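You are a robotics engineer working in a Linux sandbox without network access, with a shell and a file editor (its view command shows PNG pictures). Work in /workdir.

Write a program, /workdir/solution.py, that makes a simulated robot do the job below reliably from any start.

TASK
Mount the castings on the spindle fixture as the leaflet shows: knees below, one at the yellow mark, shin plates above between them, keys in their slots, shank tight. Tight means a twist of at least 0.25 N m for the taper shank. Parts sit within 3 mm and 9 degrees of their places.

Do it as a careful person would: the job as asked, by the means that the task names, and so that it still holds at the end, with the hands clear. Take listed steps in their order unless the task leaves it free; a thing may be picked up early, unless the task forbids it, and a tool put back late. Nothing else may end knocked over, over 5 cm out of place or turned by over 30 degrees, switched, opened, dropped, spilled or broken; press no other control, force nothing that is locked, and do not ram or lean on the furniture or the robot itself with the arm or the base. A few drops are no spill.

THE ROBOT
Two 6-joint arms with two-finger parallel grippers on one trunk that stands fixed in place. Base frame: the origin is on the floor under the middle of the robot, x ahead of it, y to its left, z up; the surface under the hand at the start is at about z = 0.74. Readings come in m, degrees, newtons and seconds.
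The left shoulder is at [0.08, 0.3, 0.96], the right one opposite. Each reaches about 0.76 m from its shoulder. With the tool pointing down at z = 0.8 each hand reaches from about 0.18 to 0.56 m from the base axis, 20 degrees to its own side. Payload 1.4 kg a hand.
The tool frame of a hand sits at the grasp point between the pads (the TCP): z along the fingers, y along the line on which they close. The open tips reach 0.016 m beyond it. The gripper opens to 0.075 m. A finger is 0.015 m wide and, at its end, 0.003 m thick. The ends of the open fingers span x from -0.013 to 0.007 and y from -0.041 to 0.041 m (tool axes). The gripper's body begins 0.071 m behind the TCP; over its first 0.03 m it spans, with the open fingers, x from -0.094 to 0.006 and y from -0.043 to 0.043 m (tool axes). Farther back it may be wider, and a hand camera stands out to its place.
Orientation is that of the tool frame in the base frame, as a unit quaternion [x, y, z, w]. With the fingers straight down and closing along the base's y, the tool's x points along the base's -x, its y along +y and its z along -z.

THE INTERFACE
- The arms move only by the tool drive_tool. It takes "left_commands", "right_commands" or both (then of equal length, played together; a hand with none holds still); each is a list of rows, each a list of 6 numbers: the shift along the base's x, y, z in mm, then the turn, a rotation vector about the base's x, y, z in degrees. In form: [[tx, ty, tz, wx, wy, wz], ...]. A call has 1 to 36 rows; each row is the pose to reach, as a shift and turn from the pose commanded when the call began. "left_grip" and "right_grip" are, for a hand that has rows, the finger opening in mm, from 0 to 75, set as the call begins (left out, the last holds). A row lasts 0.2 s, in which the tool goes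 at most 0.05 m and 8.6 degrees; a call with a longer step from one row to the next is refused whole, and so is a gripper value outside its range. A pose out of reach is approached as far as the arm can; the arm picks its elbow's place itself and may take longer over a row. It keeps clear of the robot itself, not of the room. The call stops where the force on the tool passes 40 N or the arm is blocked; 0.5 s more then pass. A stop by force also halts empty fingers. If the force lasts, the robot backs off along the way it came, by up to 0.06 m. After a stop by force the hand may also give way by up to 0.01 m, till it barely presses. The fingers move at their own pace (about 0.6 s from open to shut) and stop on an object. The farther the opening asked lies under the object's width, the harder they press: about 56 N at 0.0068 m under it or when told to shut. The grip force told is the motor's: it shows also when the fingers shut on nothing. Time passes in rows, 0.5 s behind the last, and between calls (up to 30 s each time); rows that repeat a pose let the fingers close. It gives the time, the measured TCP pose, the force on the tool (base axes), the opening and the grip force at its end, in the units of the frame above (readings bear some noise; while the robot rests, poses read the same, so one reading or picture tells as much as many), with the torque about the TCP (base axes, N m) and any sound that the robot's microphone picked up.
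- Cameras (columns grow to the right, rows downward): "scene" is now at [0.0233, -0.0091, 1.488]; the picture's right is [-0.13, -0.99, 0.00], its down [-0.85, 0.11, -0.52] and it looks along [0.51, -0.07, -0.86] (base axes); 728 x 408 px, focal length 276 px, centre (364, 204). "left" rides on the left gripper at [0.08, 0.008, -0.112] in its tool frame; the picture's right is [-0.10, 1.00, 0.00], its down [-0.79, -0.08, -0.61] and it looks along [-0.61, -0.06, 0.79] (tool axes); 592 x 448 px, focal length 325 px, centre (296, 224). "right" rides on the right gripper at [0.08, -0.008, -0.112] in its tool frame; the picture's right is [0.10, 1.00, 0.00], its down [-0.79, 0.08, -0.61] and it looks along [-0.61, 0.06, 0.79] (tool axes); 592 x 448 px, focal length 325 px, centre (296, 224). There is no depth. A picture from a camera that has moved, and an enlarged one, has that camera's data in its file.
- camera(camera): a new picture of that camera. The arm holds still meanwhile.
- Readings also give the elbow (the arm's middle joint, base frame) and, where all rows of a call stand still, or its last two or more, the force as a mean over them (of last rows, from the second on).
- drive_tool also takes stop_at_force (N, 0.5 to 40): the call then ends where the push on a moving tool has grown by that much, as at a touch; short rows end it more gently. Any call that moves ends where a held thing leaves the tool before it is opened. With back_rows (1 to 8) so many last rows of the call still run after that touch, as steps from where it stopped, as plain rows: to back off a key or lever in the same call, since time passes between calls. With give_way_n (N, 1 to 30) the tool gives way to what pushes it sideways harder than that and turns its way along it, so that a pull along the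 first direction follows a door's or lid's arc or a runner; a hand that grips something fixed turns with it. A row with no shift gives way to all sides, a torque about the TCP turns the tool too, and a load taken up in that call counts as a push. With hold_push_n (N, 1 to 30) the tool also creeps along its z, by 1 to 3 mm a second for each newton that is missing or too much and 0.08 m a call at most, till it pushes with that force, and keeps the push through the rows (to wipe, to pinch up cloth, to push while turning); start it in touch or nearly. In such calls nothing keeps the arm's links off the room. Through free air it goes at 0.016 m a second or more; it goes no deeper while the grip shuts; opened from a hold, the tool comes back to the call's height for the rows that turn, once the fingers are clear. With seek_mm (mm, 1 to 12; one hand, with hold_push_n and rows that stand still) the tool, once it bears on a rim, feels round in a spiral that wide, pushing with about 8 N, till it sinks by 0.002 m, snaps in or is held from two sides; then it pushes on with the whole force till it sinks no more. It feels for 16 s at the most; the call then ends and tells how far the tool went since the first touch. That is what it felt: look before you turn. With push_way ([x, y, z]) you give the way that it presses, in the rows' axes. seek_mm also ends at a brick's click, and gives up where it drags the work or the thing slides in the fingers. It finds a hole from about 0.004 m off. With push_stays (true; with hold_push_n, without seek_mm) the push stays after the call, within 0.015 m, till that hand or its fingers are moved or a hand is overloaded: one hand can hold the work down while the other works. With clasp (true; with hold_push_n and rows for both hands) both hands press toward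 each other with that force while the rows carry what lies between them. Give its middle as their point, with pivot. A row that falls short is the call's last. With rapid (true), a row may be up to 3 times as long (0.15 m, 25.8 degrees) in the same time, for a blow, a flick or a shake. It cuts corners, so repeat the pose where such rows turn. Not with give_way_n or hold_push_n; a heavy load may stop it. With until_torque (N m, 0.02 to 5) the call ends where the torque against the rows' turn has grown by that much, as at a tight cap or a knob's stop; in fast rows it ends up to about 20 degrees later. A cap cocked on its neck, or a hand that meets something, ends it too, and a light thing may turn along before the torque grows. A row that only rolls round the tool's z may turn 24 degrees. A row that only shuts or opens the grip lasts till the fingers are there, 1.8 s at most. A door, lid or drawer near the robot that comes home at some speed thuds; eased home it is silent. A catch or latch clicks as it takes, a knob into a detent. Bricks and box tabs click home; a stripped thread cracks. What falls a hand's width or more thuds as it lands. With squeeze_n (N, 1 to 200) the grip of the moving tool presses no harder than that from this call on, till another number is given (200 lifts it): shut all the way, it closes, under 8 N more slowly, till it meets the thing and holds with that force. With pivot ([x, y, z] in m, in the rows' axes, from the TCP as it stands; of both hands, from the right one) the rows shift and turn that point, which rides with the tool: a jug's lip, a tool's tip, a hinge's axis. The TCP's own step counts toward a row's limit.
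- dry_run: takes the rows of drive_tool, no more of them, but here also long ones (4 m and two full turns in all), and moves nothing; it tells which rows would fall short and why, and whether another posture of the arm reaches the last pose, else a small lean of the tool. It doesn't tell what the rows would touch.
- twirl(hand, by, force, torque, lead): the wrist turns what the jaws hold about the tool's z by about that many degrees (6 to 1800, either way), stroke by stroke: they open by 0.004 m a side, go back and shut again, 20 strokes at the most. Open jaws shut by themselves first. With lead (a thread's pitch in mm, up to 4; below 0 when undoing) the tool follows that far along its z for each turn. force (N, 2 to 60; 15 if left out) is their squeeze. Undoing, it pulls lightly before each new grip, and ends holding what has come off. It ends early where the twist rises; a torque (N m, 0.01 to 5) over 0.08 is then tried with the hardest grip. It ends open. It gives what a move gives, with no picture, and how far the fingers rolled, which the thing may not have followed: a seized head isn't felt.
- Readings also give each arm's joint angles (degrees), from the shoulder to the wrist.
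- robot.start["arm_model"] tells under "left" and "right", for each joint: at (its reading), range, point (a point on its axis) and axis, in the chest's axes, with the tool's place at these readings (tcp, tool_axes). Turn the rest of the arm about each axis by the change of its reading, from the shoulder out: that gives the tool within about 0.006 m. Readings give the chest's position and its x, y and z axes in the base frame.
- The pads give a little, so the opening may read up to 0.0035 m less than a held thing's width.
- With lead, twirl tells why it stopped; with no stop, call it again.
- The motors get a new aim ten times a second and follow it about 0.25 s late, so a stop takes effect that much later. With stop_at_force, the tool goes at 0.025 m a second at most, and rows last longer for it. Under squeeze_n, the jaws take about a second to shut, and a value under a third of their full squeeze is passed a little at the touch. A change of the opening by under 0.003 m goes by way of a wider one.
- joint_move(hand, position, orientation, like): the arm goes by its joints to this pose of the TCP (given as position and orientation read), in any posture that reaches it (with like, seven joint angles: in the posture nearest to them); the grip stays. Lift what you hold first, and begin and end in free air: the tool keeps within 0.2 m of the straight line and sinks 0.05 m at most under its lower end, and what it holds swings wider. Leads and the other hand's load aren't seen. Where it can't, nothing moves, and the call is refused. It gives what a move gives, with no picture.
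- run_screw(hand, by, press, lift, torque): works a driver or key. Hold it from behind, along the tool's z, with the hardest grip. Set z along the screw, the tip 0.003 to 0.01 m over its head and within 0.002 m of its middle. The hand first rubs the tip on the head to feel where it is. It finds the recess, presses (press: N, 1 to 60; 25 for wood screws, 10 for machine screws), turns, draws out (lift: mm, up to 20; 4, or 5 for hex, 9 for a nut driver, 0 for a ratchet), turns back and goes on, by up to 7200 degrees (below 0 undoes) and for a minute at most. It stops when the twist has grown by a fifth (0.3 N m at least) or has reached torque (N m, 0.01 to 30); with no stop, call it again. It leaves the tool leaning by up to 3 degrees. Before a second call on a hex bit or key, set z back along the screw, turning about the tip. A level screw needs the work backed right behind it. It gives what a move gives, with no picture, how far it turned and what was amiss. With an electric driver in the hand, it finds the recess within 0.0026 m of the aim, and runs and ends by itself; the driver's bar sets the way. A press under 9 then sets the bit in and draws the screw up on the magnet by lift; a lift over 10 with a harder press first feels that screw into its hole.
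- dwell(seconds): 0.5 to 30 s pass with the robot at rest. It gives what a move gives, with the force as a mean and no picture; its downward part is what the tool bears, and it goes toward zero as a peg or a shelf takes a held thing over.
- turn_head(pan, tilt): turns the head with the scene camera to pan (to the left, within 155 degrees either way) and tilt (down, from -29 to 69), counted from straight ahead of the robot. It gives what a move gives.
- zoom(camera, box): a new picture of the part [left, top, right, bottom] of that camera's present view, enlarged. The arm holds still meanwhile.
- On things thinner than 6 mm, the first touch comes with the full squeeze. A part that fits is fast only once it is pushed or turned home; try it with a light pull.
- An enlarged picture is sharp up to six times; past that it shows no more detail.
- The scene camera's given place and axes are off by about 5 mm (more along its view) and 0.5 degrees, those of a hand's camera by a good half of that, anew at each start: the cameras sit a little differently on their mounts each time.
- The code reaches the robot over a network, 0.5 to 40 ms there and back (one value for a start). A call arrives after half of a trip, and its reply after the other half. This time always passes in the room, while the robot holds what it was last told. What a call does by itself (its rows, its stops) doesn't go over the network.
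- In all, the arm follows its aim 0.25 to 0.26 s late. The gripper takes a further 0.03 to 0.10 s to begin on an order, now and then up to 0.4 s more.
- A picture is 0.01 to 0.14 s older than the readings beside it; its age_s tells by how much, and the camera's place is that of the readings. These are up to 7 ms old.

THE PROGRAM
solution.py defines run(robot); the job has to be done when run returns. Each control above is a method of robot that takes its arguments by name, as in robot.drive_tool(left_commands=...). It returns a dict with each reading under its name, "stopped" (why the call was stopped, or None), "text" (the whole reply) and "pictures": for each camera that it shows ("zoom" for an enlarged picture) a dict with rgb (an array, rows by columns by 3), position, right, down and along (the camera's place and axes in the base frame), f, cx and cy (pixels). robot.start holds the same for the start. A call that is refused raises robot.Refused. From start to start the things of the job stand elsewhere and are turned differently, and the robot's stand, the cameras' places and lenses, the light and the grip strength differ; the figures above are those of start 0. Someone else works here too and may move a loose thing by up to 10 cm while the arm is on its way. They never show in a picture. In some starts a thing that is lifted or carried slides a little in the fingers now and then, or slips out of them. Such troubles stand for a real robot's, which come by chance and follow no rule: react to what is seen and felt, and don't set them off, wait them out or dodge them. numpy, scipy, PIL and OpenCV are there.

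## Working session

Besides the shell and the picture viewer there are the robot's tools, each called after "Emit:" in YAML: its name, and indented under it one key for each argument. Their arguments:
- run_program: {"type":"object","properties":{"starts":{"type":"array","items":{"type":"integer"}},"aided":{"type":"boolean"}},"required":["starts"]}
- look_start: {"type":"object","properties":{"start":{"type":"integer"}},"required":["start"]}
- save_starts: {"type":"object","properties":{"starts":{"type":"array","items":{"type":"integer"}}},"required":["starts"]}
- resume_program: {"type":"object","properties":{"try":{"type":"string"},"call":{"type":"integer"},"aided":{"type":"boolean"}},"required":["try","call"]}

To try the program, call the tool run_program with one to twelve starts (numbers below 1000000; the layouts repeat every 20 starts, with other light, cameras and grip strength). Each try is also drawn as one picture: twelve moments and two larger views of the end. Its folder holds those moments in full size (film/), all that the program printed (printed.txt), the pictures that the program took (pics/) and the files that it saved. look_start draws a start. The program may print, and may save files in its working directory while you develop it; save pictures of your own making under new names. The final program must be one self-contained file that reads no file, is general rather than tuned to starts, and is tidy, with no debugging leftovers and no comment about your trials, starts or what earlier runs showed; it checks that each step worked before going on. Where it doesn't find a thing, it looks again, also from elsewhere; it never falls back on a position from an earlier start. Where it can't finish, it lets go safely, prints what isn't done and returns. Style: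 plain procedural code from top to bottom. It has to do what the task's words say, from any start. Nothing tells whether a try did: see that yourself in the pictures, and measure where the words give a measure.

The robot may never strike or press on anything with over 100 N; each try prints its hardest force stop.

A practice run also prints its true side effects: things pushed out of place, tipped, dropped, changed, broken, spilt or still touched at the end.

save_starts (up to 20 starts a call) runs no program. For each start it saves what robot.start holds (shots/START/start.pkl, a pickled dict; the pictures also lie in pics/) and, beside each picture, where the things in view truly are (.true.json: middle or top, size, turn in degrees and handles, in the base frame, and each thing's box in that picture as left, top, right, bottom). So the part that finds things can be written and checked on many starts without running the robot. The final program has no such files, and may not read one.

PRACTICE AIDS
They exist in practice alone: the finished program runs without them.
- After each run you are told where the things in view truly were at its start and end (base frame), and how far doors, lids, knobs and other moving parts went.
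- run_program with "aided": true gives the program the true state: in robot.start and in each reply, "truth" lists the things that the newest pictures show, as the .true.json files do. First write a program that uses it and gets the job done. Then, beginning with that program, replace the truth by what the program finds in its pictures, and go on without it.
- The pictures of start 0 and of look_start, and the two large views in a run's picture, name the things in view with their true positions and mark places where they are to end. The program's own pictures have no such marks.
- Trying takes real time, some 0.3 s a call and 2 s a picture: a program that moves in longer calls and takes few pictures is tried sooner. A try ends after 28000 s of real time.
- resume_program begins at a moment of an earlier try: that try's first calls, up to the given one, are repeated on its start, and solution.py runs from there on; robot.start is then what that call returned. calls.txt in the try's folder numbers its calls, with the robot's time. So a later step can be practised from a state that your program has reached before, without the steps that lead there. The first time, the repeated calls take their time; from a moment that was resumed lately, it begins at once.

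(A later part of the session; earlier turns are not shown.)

```bash
cd /workdir && wc -l src/* && ls tools tmp | head -100
```

```text
   23 src/00_head.py
   65 src/10_geom.py
   85 src/20_kin.py
   51 src/30_mesh.py
  105 src/40_parts.py
   69 src/45_hand.py
  169 src/50_vision.py
  167 src/55_find.py
  185 src/60_plan.py
  216 src/65_arm.py
  277 src/70_look.py
  332 src/80_act.py
   86 src/85_screw.py
  114 src/90_main.py
 1944 total
tmp:
55_old.py
a.png
b.png
c.png
cal.pkl
cal.py
cal2.py
cal3.py
cal32.pkl
cal34.pkl
cal38.pkl
cal39.pkl
cast.py
cfg.py
d.png
e.py
e1.py
e2.py
e3.py
e4.py
e5.py
fallen.py
grip.py
grip2.py
knee0.pkl
knee13.pkl
knee15.pkl
knee2.pkl
lay0.pkl
lay1.pkl
lay10.pkl
lay11.pkl
lay13.pkl
lay15.pkl
lay16.pkl
lay17.pkl
lay2.pkl
lay3.pkl
lay4.pkl
lay5.pkl
lay6.pkl
lay7.pkl
lay8.pkl
lay9.pkl
o0.png
o1.png
plan.py
q.py
rel.py
rows.pkl
sets.pkl
shares.py
src_025
src_026
src_028
src_032
src_1740
src_1900
st.py
surv.py
t.py
t1.py
t10.py
t11.py
t12.py
t13.py
t14.py
t15.py
t2.py
t20.py
t21.py
t22.py
t23.py
t24.py
t25.py
t26.py
t27.py
t28.py
t29.py
t3.npy
t3.py
t30.py
t31.py
t4.py
t5.py
t6.py
t7.py
t8.py
t9.py
tw.py

tools:
b.sh
c.py
cmds.py
crops.py
dev.py
ed.py
final.py
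```

```bash
cd /workdir && cat src/60_plan.py
```

```text
# ---------------------------------------------------------------- choosing grasps, and stops on the way to change them

# Ways to hold a part: directions in which the tool may lean, a point of the part, its x and z on the pads, the part's width there,
# the height that the fingers stay above, a cost, and by how many degrees the closing fingers can turn the part into the hold.
STEM_HOLD = (range(0, 360, 45), (0, 0, 8), (0, 9), 10, None, 1, 12)
HOLDS = dict(
    deck=[((0, 180), (33, 0, 6), (0, 11), 17.8, 1.5, 0, 0), ((0, 180), (67, 0, 7), (0, 10), 33, 1.5, 1.5, 0)],
    bush=[((0,), (0, 0, 26), (-1, 7), 24, 17.5, 0, 12), ((90,), (0, 0, 26), (-1, 7), 19, 17.5, 0, 12),
          ((0,), (0, 0, 30), (0, 12), 24, 24, 4, 12), ((90,), (0, 0, 30), (0, 12), 19, 24, 4, 12),
          ((38, 142), (0, 0, 26), (-1, 7), 30.6, 17.5, 5, 0), ((38, 142), (0, 0, 30), (0, 10), 30.6, 23, 8, 0),
          ((0,), (0, 0, 25), (0, 17), 24, None, 3, 12), ((90,), (0, 0, 25), (0, 17), 19, None, 3, 12),
          ((0,), (0, 0, 8), (0, 11), 24, None, 2, 12), ((90,), (0, 0, 8), (0, 11), 19, None, 2, 12)],
    knee=[((0, 180), (0, 0, 44), (-3, 13), 50.6, None, 0, 34), ((0, 180), (0, 0, 42), (-3, 21), 50.6, None, 3, 24),
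          ((0, 180), (0, 0, 42), (10, 16), 50.6, None, 4, 34), ((90, 270), (0, 0, 42), (-8, -10), 48, None, 1, 24), STEM_HOLD],
    shin=[((0, 180), (1.5, 0, 42), (-3, 4), 59, None, 0, 0), ((90, 270), (-1, 0, 42), (-9, -12), 36.8, None, 0, 0), STEM_HOLD],
    spacer=[((0,), (0, 0, 50), (-2, 4), 28, None, 0, 0), ((0,), (0, 0, 45), (0, 9), 28, None, 1, 0)],
    collar=[((0,), (0, 0, 11), (0, 9), 42, 4, 0, 0)],
    flange=[((0,), (0, 0, 4), (3, 13), 54, 1.5, 0, 0)],
    shank=[((0,), (0, 0, 10), (1, 10), 41.4, 5, 0, 0)])
STOP_COST, HANDOVER_COST = 3.0, 7.0


@functools.cache
def grasps(kind):
    """Tool poses in the part's axes, with the width, the cost and the greatest twist of each."""
    tree, found = cKDTree(SHAPES[kind]["skin"]), []
    for ways, point, (x, z), width, floor, cost, twist in HOLDS[kind]:
        for way, lean in itertools.product(ways, [*range(-170, -20, 10), *range(-20, 60, 5), 57.5, *range(60, 181, 10)]):
            G = turn(Z, way, point) @ turn(Y, 180 - lean) @ pose((-x, 0, -z))
            if floor is not None and -45 < lean < 70:
                G = shifted(G, Z * max(floor - apply(G, FINGER_POINTS)[:, 2].min(), 0))
            if tree.query(apply(G, np.r_[finger_points(width + 7), hand_points(width + 16)]))[0].min() > 2.5:
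                found.append((G, width, cost, twist))
    return tuple(map(np.array, zip(*found)))


def opening_for(width, twist=0):
    return np.minimum(width + 16 + 0.7 * twist, 75)


def shortfall(value, scant, ample):
    """A cost that is 0 for an ample value and 1 for a scant one, and soon grows without bound below that."""
    lack = np.maximum((ample - value) / (ample - scant), 0)
    return np.where(lack > 1.2, np.inf, lack ** 2 + 20 * np.maximum(lack - 1, 0))


def stroke_costs(hand, tools, openings, rise, tree):
    """How awkward it is to go straight down to each of the tool poses; infinite where it can't be done."""
    heights = [pose(Z * z) for z in np.linspace(0, rise, int(rise / 40) + 2 if rise else 1)]
    q, room = posture(hand, tools), np.minimum(leeway(hand, tools), leeway(hand, heights[-1] @ tools))
    costs = 4 * shortfall(room, 0, 12) + 0.3 * (q[:, 4] - np.pi / 2) ** 2 + 0.1 * q[:, 5] ** 2
    tight = np.where(placed(tools, BODY_POINTS[::8])[..., 2].min(1) < TABLE, np.inf, 0)
    for up in heights:
        k = np.flatnonzero(np.isfinite(costs + tight))
        fingers, body = clearances(hand, up @ tools[k], openings[k], tree)
        tight[k] = np.maximum(tight[k], 2 * shortfall(fingers, 2.5, 7) + 4 * shortfall(body, 6, 20))
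    return costs + tight


def access(kind, site, tree, twists=(0,)):
    """For each hand and grasp at a site: the least cost, the pose of the part to grasp it as, and the opening.

    A part that stands free may be grasped askew by one of the twists: the closing fingers turn it."""
    G, widths, _, most = grasps(kind)
    centre = apply(site["T"], SHAPES[kind]["middle"])
    poses = np.concatenate([about(centre, np.r_[0, 0, 0, 0, 0, a * RAD]) @ site["T"] @ symmetries(kind) for a in twists])
    askew = abs(np.repeat(twists, len(poses) // len(twists))[:, None])
    tools, openings, allowed = poses[:, None] @ G, opening_for(widths, askew), askew <= most
    costs = np.tile(np.where(allowed, askew / 4, np.inf), (2, 1, 1))
    costs[:, allowed] += [stroke_costs(hand, tools[allowed], openings[allowed], site["rise"], tree) for hand in HANDS]
    best = costs.argmin(1)
    return costs.min(1), poses[best], openings[best, np.arange(len(G))]


def site_on(support, offset, rims, rise, play=7.5):
    """A place for a part on or in another.

    It comes down from the height rise, may catch at the heights of the rims, and may end askew by so many degrees of play."""
    return dict(T=support["T"] @ offset, support=support, rims=rims, rise=rise, play=play)


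def free_places(part, tree):
    """Places on the table with room for the part, the handiest first."""
    need, ahead = SHAPES[part["kind"]]["radius"] + 15, PARTS[0]["T"][0, 3]
    points = grid(300, 20) + (ahead - 120, 0, TABLE)
    points = points[(points[:, 0] > ahead - 160) & (points[:, 0] < ahead + 40)]
    room = np.minimum(tree.query(points + 8 * Z)[0], need + 40)
    merit, places = np.where(room > need, 3 * room - abs(points[:, 1]) - points[:, 0], -np.inf), []
    while len(places) < 3 and np.isfinite(merit.max()):
        places.append(points[merit.argmax()])
        merit[norm(points - places[-1]) < 70] = -np.inf
    return places


def on_table(T):
    return dict(T=T, support=None, rims=[0], rise=45, play=15)


def stops(part, tree):
    """Sites where the part can be left upright in order to grasp it anew."""
    if part["kind"] not in CASTINGS:
        return [on_table(turn(Z, a, place)) for place in free_places(part, tree) for a in (0, 45, 90, 135)]
    others = [other for other in apart_from(part) if not other.get("lost")]
    holes = [(other, cup, CUP_DEPTH) for other in others if other["kind"] == "tray" for cup in CUPS]
    holes += [(other, (0, 0, 17.3), 16.7) for other in others if other["kind"] == "bush" and other.get("mounted")]
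    taken = [middle(other) for other in others if other["kind"] in CASTINGS]
    free = [hole for hole in holes if all(norm(point - apply(hole[0]["T"], hole[1]) - 25 * Z) > 58 for point in taken)]
    return [site_on(support, turn(Z, a, point), [depth], 45, 15) for support, point, depth in free
            for a in range(0, 360, 30) if a % 180 or support["kind"] == "tray"]


def handovers(kind, held):
    """The costs of each hand's grasps if the part comes from the other hand, with that hand's grasp and the part's pose."""
    G, widths, *_ = grasps(kind)
    poses = [pose((350, 0, 1040), R) for R in Rotation.random(150, 0).as_matrix()]
    reach = np.array([[4 * shortfall(leeway(hand, T @ G), 5, 20) for T in poses] for hand in HANDS])
    takers = placed(G, np.concatenate([finger_points(opening_for(widths)), np.tile(BODY_POINTS, (len(G), 1, 1))], 1))
    costs, ways = np.full(held.shape, np.inf), {}
    for giver, g in zip(*np.nonzero(held < held.min() + 3)):
        apart = np.full(len(G), np.inf)
        k = np.flatnonzero(G[:, :3, 2] @ G[g, :3, 2] < -0.15)
        giving = cKDTree(apply(G[g], hand_points(opening_for(widths[g]))))
        apart[k] = 3 * shortfall(giving.query(takers[k], distance_upper_bound=20)[0].min(1), 5, 20)
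        total = held[giver, g] + reach[giver, :, g, None] + reach[1 - giver] + apart
        for j in np.flatnonzero(total.min(0) < costs[1 - giver]):
            costs[1 - giver, j], ways[1 - giver, j] = total[:, j].min(), (g, poses[total[:, j].argmin()])
    return costs + HANDOVER_COST, ways


def next_move(part, goal, direct):
    """The first move of the cheapest way to bring the part to the goal, or None."""
    kind, tree = part["kind"], obstacles(apart_from(part))
    G, widths, grasp_costs, _ = grasps(kind)
    grasp_costs = np.tile(grasp_costs.astype(float), (2, 1))
    for hand, failed in SHUNNED:
        grasp_costs[HANDS.index(hand)] += 2 * (norm(rotvec(G @ inv(failed))) < 22 * RAD)
    held, starts, openings = access(kind, on_table(part["T"]), tree, (0, -12, 12, -24, 24, -34, 34)[:5 if direct else 7])
    if not np.isfinite(held).any():
        return None
    options, holds = [(*access(kind, goal, tree)[:2], goal)], [(held + grasp_costs, None)]
    if not direct:
        between = [(*access(kind, site, tree)[:2], site) for site in stops(part, tree)]
        for _ in range(3):
            onward = np.min([costs for costs, _, _ in options], 0) + grasp_costs
            options[1:] = [(costs + STOP_COST + (costs + onward).min(), poses, site) for costs, poses, site in between]
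    onward = np.array([costs for costs, _, _ in options])
    while not direct and len(holds) < 3 and holds[-1][0].min() + HANDOVER_COST + 3 < min((costs + onward).min() for costs, _ in holds):
        costs, ways = handovers(kind, holds[-1][0])
        holds.append((costs + grasp_costs, ways))
    total = np.array([costs + onward for costs, _ in holds])
    if not np.isfinite(total).any():
        return None
    count, k, h, g = np.unravel_index(total.argmin(), total.shape)
    move = dict(cost=total.min(), part=part, site=options[k][2], end=options[k][1][h, g], placer=HANDS[h], grips=[])
    for _, ways in holds[count::-1]:
        before, T = ways[h, g] if ways else (None, starts[h, g])
        move["grips"].insert(0, dict(hand=HANDS[h], G=G[g], T=T, width=widths[g], opening=opening_for(widths[g]) if ways else openings[h, g]))
        h, g = 1 - h, before
    return move


def on_spindle(part):
    return norm(apply(inv(PARTS[0]["T"]), middle(part))[:2]) < 9


def shut_in(part):
    """True if the part stands so near the fixture, or behind it, that the stack will be in the way."""
    x, y, _ = part["T"][:3, 3] - PARTS[0]["T"][:3, 3]
    return np.hypot(x - np.clip(x, 0, 80), y) < 110 + SHAPES[part["kind"]]["radius"]


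def best_move(kind, goal):
    """The cheapest next move of a loose part towards the goal.

    One that blocks the goal goes first, then those that the growing stack would shut in."""
    loose = [part for part in PARTS if part["kind"] == kind and not part.get("mounted")]
    loose = [part for part in loose if norm(middle(part)[:2] - goal["T"][:2, 3]) < 25] or loose
    moves = []
    for urgent, direct in itertools.product((True, False), repeat=2):
        moves += filter(None, [next_move(part, goal, direct or on_spindle(part)) for part in loose if shut_in(part) == urgent])
        if any(move["cost"] < (STOP_COST + 2 if direct else 12) for move in moves):
            break
    return min(moves, key=lambda move: move["cost"], default=None)
```

```bash
cd /workdir && cat src/70_look.py src/90_main.py
```

```text
# ---------------------------------------------------------------- looking

def camera_pose(picture):
    axes = np.array([picture["right"], picture["down"], picture["along"]]).T
    return pose(np.array(picture["position"]) * 1000, Rotation.from_matrix(axes).as_matrix())


def view_of(picture, T, hands=()):
    return dict(rgb=picture["rgb"], f=picture["f"], centre=np.array([picture["cx"], picture["cy"]]) - 0.5, T=T, hands=list(hands), levels={})


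def start_arm(robot, hand):
    """Sets up a hand's state; the fingers in its own picture tell how its camera is mounted."""
    T, picture = reading(robot.start, hand), robot.start["pictures"][hand]
    view, opening = view_of(picture, inv(T) @ camera_pose(picture)), robot.start[hand + "_grip_width"] * 1000
    fingers, upper, fits = gripper_things(np.eye(4), opening)[:2], dict(view, rgb=view["rgb"][:330], levels={}), []
    for depth in (-10, -5, 0, 5, 10):
        D = pose(depth * view["T"][:3, 2])
        D = search(reduced(upper, 1), moved(D, fingers), 12)[0] @ D
        E, share, _ = align([upper], moved(D, fingers), spread(4, 4, 0.05, 0.05), scales=(1.2, 0.6, 0.3, 0.3))
        fits.append((share, E @ D))
    share, D = max(fits, key=lambda fit: fit[0])
    log("mount", hand, share, D[:3, 3])
    ARMS[hand] = dict(read=T, command=T, aim=T, sent=inverse(hand, T), trim=np.zeros(6), lead=np.zeros(6), play=np.zeros(6),
                      opening=opening, part=None, lens=view, mount=inv(D) @ view["T"])
    forget_errors(hand)


def aim(view, hand):
    view.update(T=tool(hand) @ ARMS[hand]["mount"], hands=[thing for each in HANDS for thing in gripper_things(tool(each), ARMS[each]["opening"])])
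    return view


def snap(robot, hand, point, size):
    """A picture from a hand's camera that spans so many mm round the point."""
    lens = aim(ARMS[hand]["lens"], hand)
    frame = np.array(lens["rgb"].shape[1::-1])
    half = frame / 2 * np.clip(lens["f"] * size / norm(point - lens["T"][:3, 3]) / frame[1], 1 / 6, 0.999)
    centre = np.clip(project(lens, point), half, frame - half)
    return aim(view_of(robot.zoom(camera=hand, box=np.r_[centre - half, centre + half].tolist())["pictures"]["zoom"], None), hand)


def take_bearings(view, hand, landmarks, rough=False):
    """Learns the arm's errors from where the landmarks show in its camera's view (a Kalman step). False if they don't show.

    If they fit poorly and none of them can have been moved, it trusts less what it has learnt so far, and seeks them more widely."""
    arm, A = ARMS[hand], error_effect(hand)
    shapes, others = things(landmarks), things(apart_from(*landmarks))
    points = outline(view, shapes, others + view["hands"], 1000)[0]
    if len(points) < 40:
        return True
    centre, plenty = np.median(points, 0), len(points) > 400
    least, best, shown = 0.34 if plenty else 0.45, None, False
    A[:3] += np.cross(A[3:].T, centre - tool(hand)[:3, 3]).T
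    for distrust in (0, 0.003, 0.1) if plenty and all(part.get("mounted") for part in landmarks) else (0,):
        doubt = arm["doubt"] + distrust * np.diag(ERROR_SPREAD ** 2)
        S = A @ doubt @ A.T
        reach = 3 * np.sqrt(np.trace(S[:3, :3]))
        D = search(reduced(view, level_for(view, centre, 1.3)), shapes, reach, others + view["hands"])[0] if reach > 9 else np.eye(4)
        first = np.linalg.solve(np.linalg.cholesky(S), S[:, :3] @ np.linalg.solve(S[:3, :3], D[:3, 3]))
        scales = (4, 2.6, 1.3, 1.3, 0.6, 0.3)[0 if rough else 1 if distrust else 3:]
        D, share, firm = align([view], shapes, np.linalg.cholesky(S), others, centre, scales, first)
        log("bearings", hand, share, apply(D, centre) - centre, rotvec(D) / RAD, "reach", reach, len(points))
        shown |= share > 0.3
        if share > max(least, 0.43 if distrust else 0):
            least, best = share + 0.04, (doubt, S, np.r_[apply(D, centre) - centre, rotvec(D)], firm)
        if share > 0.46:
            break
    if best:
        doubt, S, change, firm = best
        firm = np.linalg.solve(np.eye(6) + firm @ (S + spread(0.2, 0.2, 0.1, 0.1) ** 2), firm) * (not rough)
        arm["error"] = arm["error"] - doubt @ A.T @ np.linalg.solve(S, change)
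        arm["doubt"] = doubt - doubt @ A.T @ (firm + firm.T) / 2 @ A @ doubt
        aim(view, hand)
        if arm["part"]:
            arm["part"]["T"] = tool(hand) @ arm["hold"]
    return shown


def measure(views, part, doubt, reach=0, centre=None, guesses=()):
    """Corrects a part's pose from the views; False if they don't show it there.

    Unless it fits amply well, the guesses at how it may have moved are tried too."""
    others, least, fits = things(apart_from(part)), SEEN[part["kind"]], []
    for guess in (np.eye(4), *guesses):
        shapes = moved(guess, things([part]))
        shifts = [search(reduced(view, level_for(view, middle(part), 0.8)), shapes, reach, others + view["hands"])[0] for view in views if reach]
        for D in [np.eye(4)] + [D for D in shifts if norm(D[:3, 3]) > 2]:
            E, share, _ = align(views, moved(D, shapes), doubt, others, centre, (1.2, 0.6, 0.3, 0.3))
            fits.append((share, E @ D @ guess))
        share, D = max(fits, key=lambda fit: fit[0])
        if share > least + 0.12:
            break
    log("measure", part["kind"], share, apply(D, middle(part)) - middle(part), rotvec(D) / RAD, views=views, part=part, D=D)
    if share > least:
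        part["T"] = D @ part["T"]
    return share > least


def looking_pose(point, way, slope, distance):
    """The tool pose in which its camera looks past the fingers at the point, in that direction and so steeply down."""
    T = turn(Z, way) @ turn(Y, 105 + slope)
    return shifted(T, point - distance * rot(Z * way * RAD) @ rot(Y * slope * RAD) @ X - apply(T, (80, 0, -112)))


def watch(robot, hand, points, others, keep_off=(), sides=(), distances=(330, 400, 470)):
    """Puts a hand where its camera sees the points past the other things, and not along the given directions.

    It keeps off the other arm, also in the given poses of that arm's tool."""
    centre, now = points.mean(0), tool(hand)
    tools = np.array([now] + [looking_pose(centre, *each) for each in itertools.product(range(-120, 121, 10), (20, 30, 40, 52), distances)])
    tree = obstacles(PARTS, *(arm_points(other(hand), T) for T in (tool(other(hand)), *keep_off)))
    costs = 2 * shortfall(leeway(hand, tools), 3, 15)
    k = np.flatnonzero(np.isfinite(costs))
    costs[k] += 3 * shortfall(np.minimum(*clearances(hand, tools[k], 75, tree, 80)), 42, 80)
    for k in np.flatnonzero(np.isfinite(costs)):
        lens = dict(ARMS[hand]["lens"], T=tools[k] @ ARMS[hand]["mount"])
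        ray = centre - lens["T"][:3, 3]
        lost = hidden(lens["T"][:3, 3], points - 14 * unit(ray), others + gripper_things(tools[k], 75)) | ~inside(lens, project(lens, points), 25)
        costs[k] += 6 * lost.mean() + norm(ray) / 200 + norm(tools[k, :3, 3] - now[:3, 3]) / 1000 + 0.4 * (k > 0)
        costs[k] += max([4 * (unit(ray) @ side) ** (2 * len(sides) ** 2) for side in sides], default=0)
    log("watch", hand, costs.min(), costs[0])
    for k in costs.argsort()[:min(np.isfinite(costs).sum(), 30)]:
        if k == 0:
            return
        if arms_gap(hand, route(hand, tools[k], 75)).min() > min(35, arms_gap(hand, now) - 3):
            travel(robot, hand, tools[k], 75)
            return
    park(robot, hand)


def park(robot, hand):
    """Swings a hand aside, out of the head camera's view of the table."""
    T = turn(Z, -72 * SIDE[hand], (170, -620 * SIDE[hand], 1000)) @ turn(Y, 160)
    if norm(difference(T, tool(hand))[:3]) > 40:
        travel(robot, hand, T)


def make_way(robot, hand, T, further=()):
    """Sends the other hand aside if it is in this one's way to T, or of its further poses."""
    if arms_gap(hand, np.array([T, *further])).min() < 40 or arms_gap(hand, route(hand, T)).min() < 35:
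        park(robot, other(hand))


def overview(robot):
    """An enlarged view of the whole table from the head, with the hands aside."""
    for hand in HANDS:
        park(robot, hand)
    picture = robot.start["pictures"]["scene"]
    frame = np.array(picture["rgb"].shape[1::-1])
    size = frame * picture["f"] / 1200
    corners = [frame / 2 + size * (i, j) for j in (-1, 0) for i in (-1.5, -0.5, 0.5)]
    tiles = [robot.zoom(camera="scene", box=np.r_[corner, corner + size].tolist())["pictures"]["zoom"] for corner in corners]
    view = stitched([view_of(tile, camera_pose(tile)) for tile in tiles])
    return view | (PARTS[0]["head"] if PARTS else regions(reduced(view, 1)))


def find_fixture(robot):
    """Finds the fixture and its yellow mark. As it stands level on the table, it tells how the head camera truly sits."""
    for pan, tilt in ((0, 58), (0, 54), (12, 60), (-12, 60)):
        robot.turn_head(pan=pan, tilt=tilt)
        view = overview(robot)
        for fixture in find(view, "fixture", 1, []):
            seen = align([view], things([fixture]), spread(5, 8, 0.7, 1), scales=(1.3, 0.7, 0.7))[0] @ fixture["T"]
            level = turn(Z, np.arctan2(seen[1, 0], seen[0, 0]) / RAD, (*seen[:2, 3], TABLE))
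            view["T"] = level @ inv(seen) @ view["T"]
            PARTS.append(dict(kind="fixture", T=level, mounted=True, head={key: view[key] for key in ("T", "table", "foreign")}))
            CLUTTER.append(clutter(view))
            return view
    return None


def missing(kind):
    return COUNT[kind] - sum(part["kind"] == kind for part in PARTS)


def survey(robot, view=None, doubted=None):
    """Checks the loose parts from the head camera, and finds those that stand elsewhere now, except of a doubted kind."""
    view = view or overview(robot)
    PARTS[:] = [part for part in PARTS if not part.get("lost")]
    for part in [part for part in PARTS if not part.get("mounted")]:
        others = apart_from(part)
        if hidden(view["T"][:3, 3], outline(view, things([part]), (), 200)[0], things(others)).mean() < 0.5:
            if align([view], things([part]), spread(2, 0.3, 0.2, 3), things(others), scales=(1.3, 0.7, 0.7))[1] < SEEN[part["kind"]]:
                PARTS[:] = others
    for kind in COUNT:
        PARTS.extend(find(view, kind, missing(kind) * (kind != doubted), PARTS))
    log("survey", [(kind, missing(kind)) for kind in COUNT if missing(kind)], views=[view])
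    return view


def wide_view(robot, hand, spot, sides=()):
    """A hand's view of the surroundings of a spot, from another side than those given."""
    park(robot, other(hand))
    watch(robot, hand, grid(25, 25) + spot, things(PARTS), (), sides, (260, 320, 400))
    view = snap(robot, hand, spot, 450)
    take_bearings(view, hand, PARTS)
    return view


def close_views(robot, spot, size):
    """Views of a spot from three sides, by the nearer hand."""
    hand, views = HANDS[int(spot[1] < 0)], []
    for _ in range(3):
        wide_view(robot, hand, spot, [unit(spot - view["T"][:3, 3]) for view in views])
        views.append(snap(robot, hand, spot, size))
    return views


def hiding_places(robot, view, kind):
    """Where a missing part may be: at what the overview leaves unexplained, or behind the stack."""
    places = spots(view, kind, PARTS)[:8]
    yield from places[:1]
    if places:
        fits = matches([view], kind, places, PARTS, attitudes(kind, False) + attitudes(kind, True))
        yield from [middle(fit) for k, fit in enumerate(fits) if all(norm(middle(fit) - middle(better)) > 30 for better in fits[:k])][:2]
    behind = PARTS[0]["T"][:3, 3] + (70, 0, 20)
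    for hand in HANDS:
        seen = spots(wide_view(robot, hand, behind, [X]), kind, PARTS)
        yield from [spot for spot in seen if norm(spot - behind) < 150 and norm(np.concatenate(CLUTTER) - spot).min() > 25][:2]
    yield from places[1:5]


def way_round(views, part):
    """The part's pose, or one that is half a turn from it and looks much alike: whichever explains the most edges."""
    shape, others, fits = SHAPES[part["kind"]], things(apart_from(part)), []
    for axis in (0 * Z, Z if part["kind"] in CASTINGS else X):
        T = part["T"] @ about(shape["middle"] * Z, np.r_[0, 0, 0, np.pi * axis])
        D, share, _ = align(views, [(shape, T)], spread(1.5, 1.5, 2, 2), others, scales=(1.2, 0.6, 0.3, 0.3))
        edges = sum(len(outline(view, [(shape, D @ T)], others + view["hands"], 3000)[0]) for view in views)
        fits.append(((share - 0.35) * edges, D @ T))
    log("way round", part["kind"], *[fit[0] for fit in fits])
    return max(fits, key=lambda fit: fit[0])[1]


def hunt(robot, view, kind):
    """Looks closely at place after place for a missing part, standing or fallen."""
    visited = []
    for spot in hiding_places(robot, view, kind):
        if all(norm(spot - before) > 20 for before in visited):
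            visited.append(spot)
            views = close_views(robot, spot, 90 + 2 * SHAPES[kind]["radius"])
            part = max((matches(views, kind, [spot], PARTS, attitudes(kind, fallen))[0] for fallen in (False, True)), key=lambda fit: fit["score"])
            part["T"] = way_round(views, part)
            log("NOTE hunt", kind, spot, part["score"], middle(part), part["T"][2, 2], views=views)
            if part["score"] > SEEN[kind] + 0.1 * (kind not in CASTINGS) and measure(views, part, spread(2, 2, 3, 3)):
                PARTS.append(part)
                return True
    return False


def find_missing(robot, view):
    for kind in COUNT:
        while missing(kind) and kind != "tray" and hunt(robot, view, kind):
            pass


def calibrate(robot, hand):
    """Looks at the fixture from a few sides to learn the arm's errors. It begins anew if the views don't agree."""
    centre, fixed = PARTS[0]["T"][:3, 3] + 40 * Z, [part for part in PARTS if part.get("mounted")]
    bearing = np.arctan2(*(centre - ROOT[hand])[1::-1]) / RAD
    park(robot, other(hand))
    for aside in (0, 6, -6):
        forget_errors(hand)
        corrections = []
        for way, steepest in ((45, 50), (0, 50), (20, 35)):
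            tools = np.array([looking_pose(centre, bearing + aside + SIDE[hand] * way, slope, 380) for slope in range(steepest, 24, -5)])
            travel(robot, hand, tools[leeway(hand, tools).clip(max=12).argmax()], 75)
            view, before = snap(robot, hand, centre, 400), tool(hand)
            shown = take_bearings(view, hand, fixed, rough=True) and take_bearings(view, hand, PARTS)
            corrections.append(norm(difference(tool(hand), before)[:3]) if shown else np.inf)
        log("NOTE calibrate" if max(corrections[1:]) > 8 else "calibrate", hand, *corrections)
        if max(corrections[1:]) < 12:
            break
    park(robot, hand)


# ---------------------------------------------------------------- the job

SPINDLE_TOP, HEXAGON_TOP = 192.2, 160
DECKS = [step for step, kind in enumerate(ORDER) if kind == "deck"]


def site_for(step):
    """Where the part of this step of the leaflet goes. The far pockets of a deck are filled first."""
    kind, fixture, upper = ORDER[step], PARTS[0], step >= DECKS[1]
    if kind == "bush":
        pockets = [turn(Z, a) @ turn(Z, 180, (POCKET_RADIUS, 0, 3.8)) for a in (0, 120, 240)]
        pockets.sort(key=lambda T: -(site_for(DECKS[upper])["T"] @ T)[0, 3])
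        return site_on(STACK[DECKS[upper]], pockets[step - DECKS[upper] - 1], [13.7], 35)
    if kind in CASTINGS:
        bush = STACK[step - 3]
        outward = bush["T"][:3, 0] @ (bush["T"][:3, 3] - fixture["T"][:3, 3]) > 0
        return site_on(bush, turn(Z, 180 * outward, (0, 0, 11.2)), [22.8, 6], 45) | dict(deck=STACK[DECKS[upper]])
    z = dict(deck=118 if upper else 28, spacer=53, collar=143, flange=165, shank=184.8)[kind]
    return site_on(fixture, turn(Z, 0 if upper else 60, z * Z), [SPINDLE_TOP - z, HEXAGON_TOP - z], SPINDLE_TOP + 20 - z)


def inspect(robot):
    """Both hands look the stack over. A casting or a bare bush that has left its place counts as loose again."""
    centre = apply(PARTS[0]["T"], 100 * Z)
    for hand in HANDS:
        watch(robot, hand, centre + np.r_[grid(80, 80), [-70 * Z, 70 * Z]], [], sides=[X])
    views = look(robot, HANDS, centre, size=260)
    for step, part in reversed(list(enumerate(STACK))):
        if part:
            part["lost"] = False
            if part["kind"] in CASTINGS or part["kind"] == "bush" and not STACK[step + 3]:
                site = site_for(step)
                if not sits(robot, part, site, site["T"], views):
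                    part["mounted"], STACK[step] = False, None


def mount_next(robot):
    """Brings the next part to its site, by way of stops if need be. Whatever is in doubt is looked for again. False if it gives up."""
    step, dead_ends = STACK.index(None), 0
    kind = ORDER[step]
    stale = COUNT[kind] > 2 and kind != ORDER[step - 1]
    SHUNNED.clear()
    for attempt in range(14):
        checkpoint(robot)
        if any(part.get("lost") == "dropped" or part.get("lost") and part.get("mounted") for part in PARTS):
            inspect(robot)
        if STACK.index(None) < step:
            return True
        if attempt == 5:
            for hand in HANDS:
                calibrate(robot, hand)
        lost = {part.get("lost") for part in PARTS}
        if stale or any(lost):
            find_missing(robot, survey(robot, doubted=kind if "dropped" in lost or len(SHUNNED) > 1 or dead_ends else None))
        site = site_for(step)
        move = best_move(kind, site)
        stale = move is None
        if move is None:
            log("NOTE no move", kind)
            dead_ends += 1
            for part in PARTS:
                part["lost"] = part["kind"] == kind and not part.get("mounted")
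        else:
            log("MOVE", step, kind, ">".join(g["hand"][0] for g in move["grips"]), "goal" if move["site"] is site else "stop", move["cost"], move["grips"][0]["width"], middle(move["part"]), "tilt", np.arccos(-(move["end"] @ move["grips"][-1]["G"])[2, 2]) / RAD)
            if not carry_out(robot, move):
                log("NOTE failed")
                SHUNNED.extend((grip["hand"], grip["G"]) for grip in move["grips"])
            elif move["site"] is site:
                move["part"]["mounted"], STACK[step] = True, move["part"]
                return True
        if dead_ends > 2 or any(ARMS[hand]["part"] for hand in HANDS):
            break
    return False


def assemble(robot):
    """Mounts part after part, and looks the stack over whenever a deck has been filled."""
    for _ in range(2 * len(ORDER)):
        if all(STACK) or not mount_next(robot):
            return
        if any(all(STACK[:step + 7]) and not STACK[step + 7] for step in DECKS):
            inspect(robot)


def prepare(robot):
    for hand in HANDS:
        start_arm(robot, hand)
    view = find_fixture(robot)
    if view:
        survey(robot, view)
        for hand in HANDS:
            calibrate(robot, hand)
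        find_missing(robot, view)
    return view is not None


def run(robot):
    cv2.setNumThreads(1)
    if not prepare(robot):
        print("Nothing is done: the fixture wasn't found.")
        return
    assemble(robot)
    tight = all(STACK) and tighten(robot)
    if tight:
        inspect(robot)
        assemble(robot)
    for hand in HANDS:
        if ARMS[hand]["part"]:
            put_aside(robot, hand, False)
        park(robot, hand)
    if not all(STACK):
        print("Not mounted:", ", ".join(kind for kind, part in zip(ORDER, STACK) if not part))
    if not tight:
        print("Not done: the shank isn't tight.")
```

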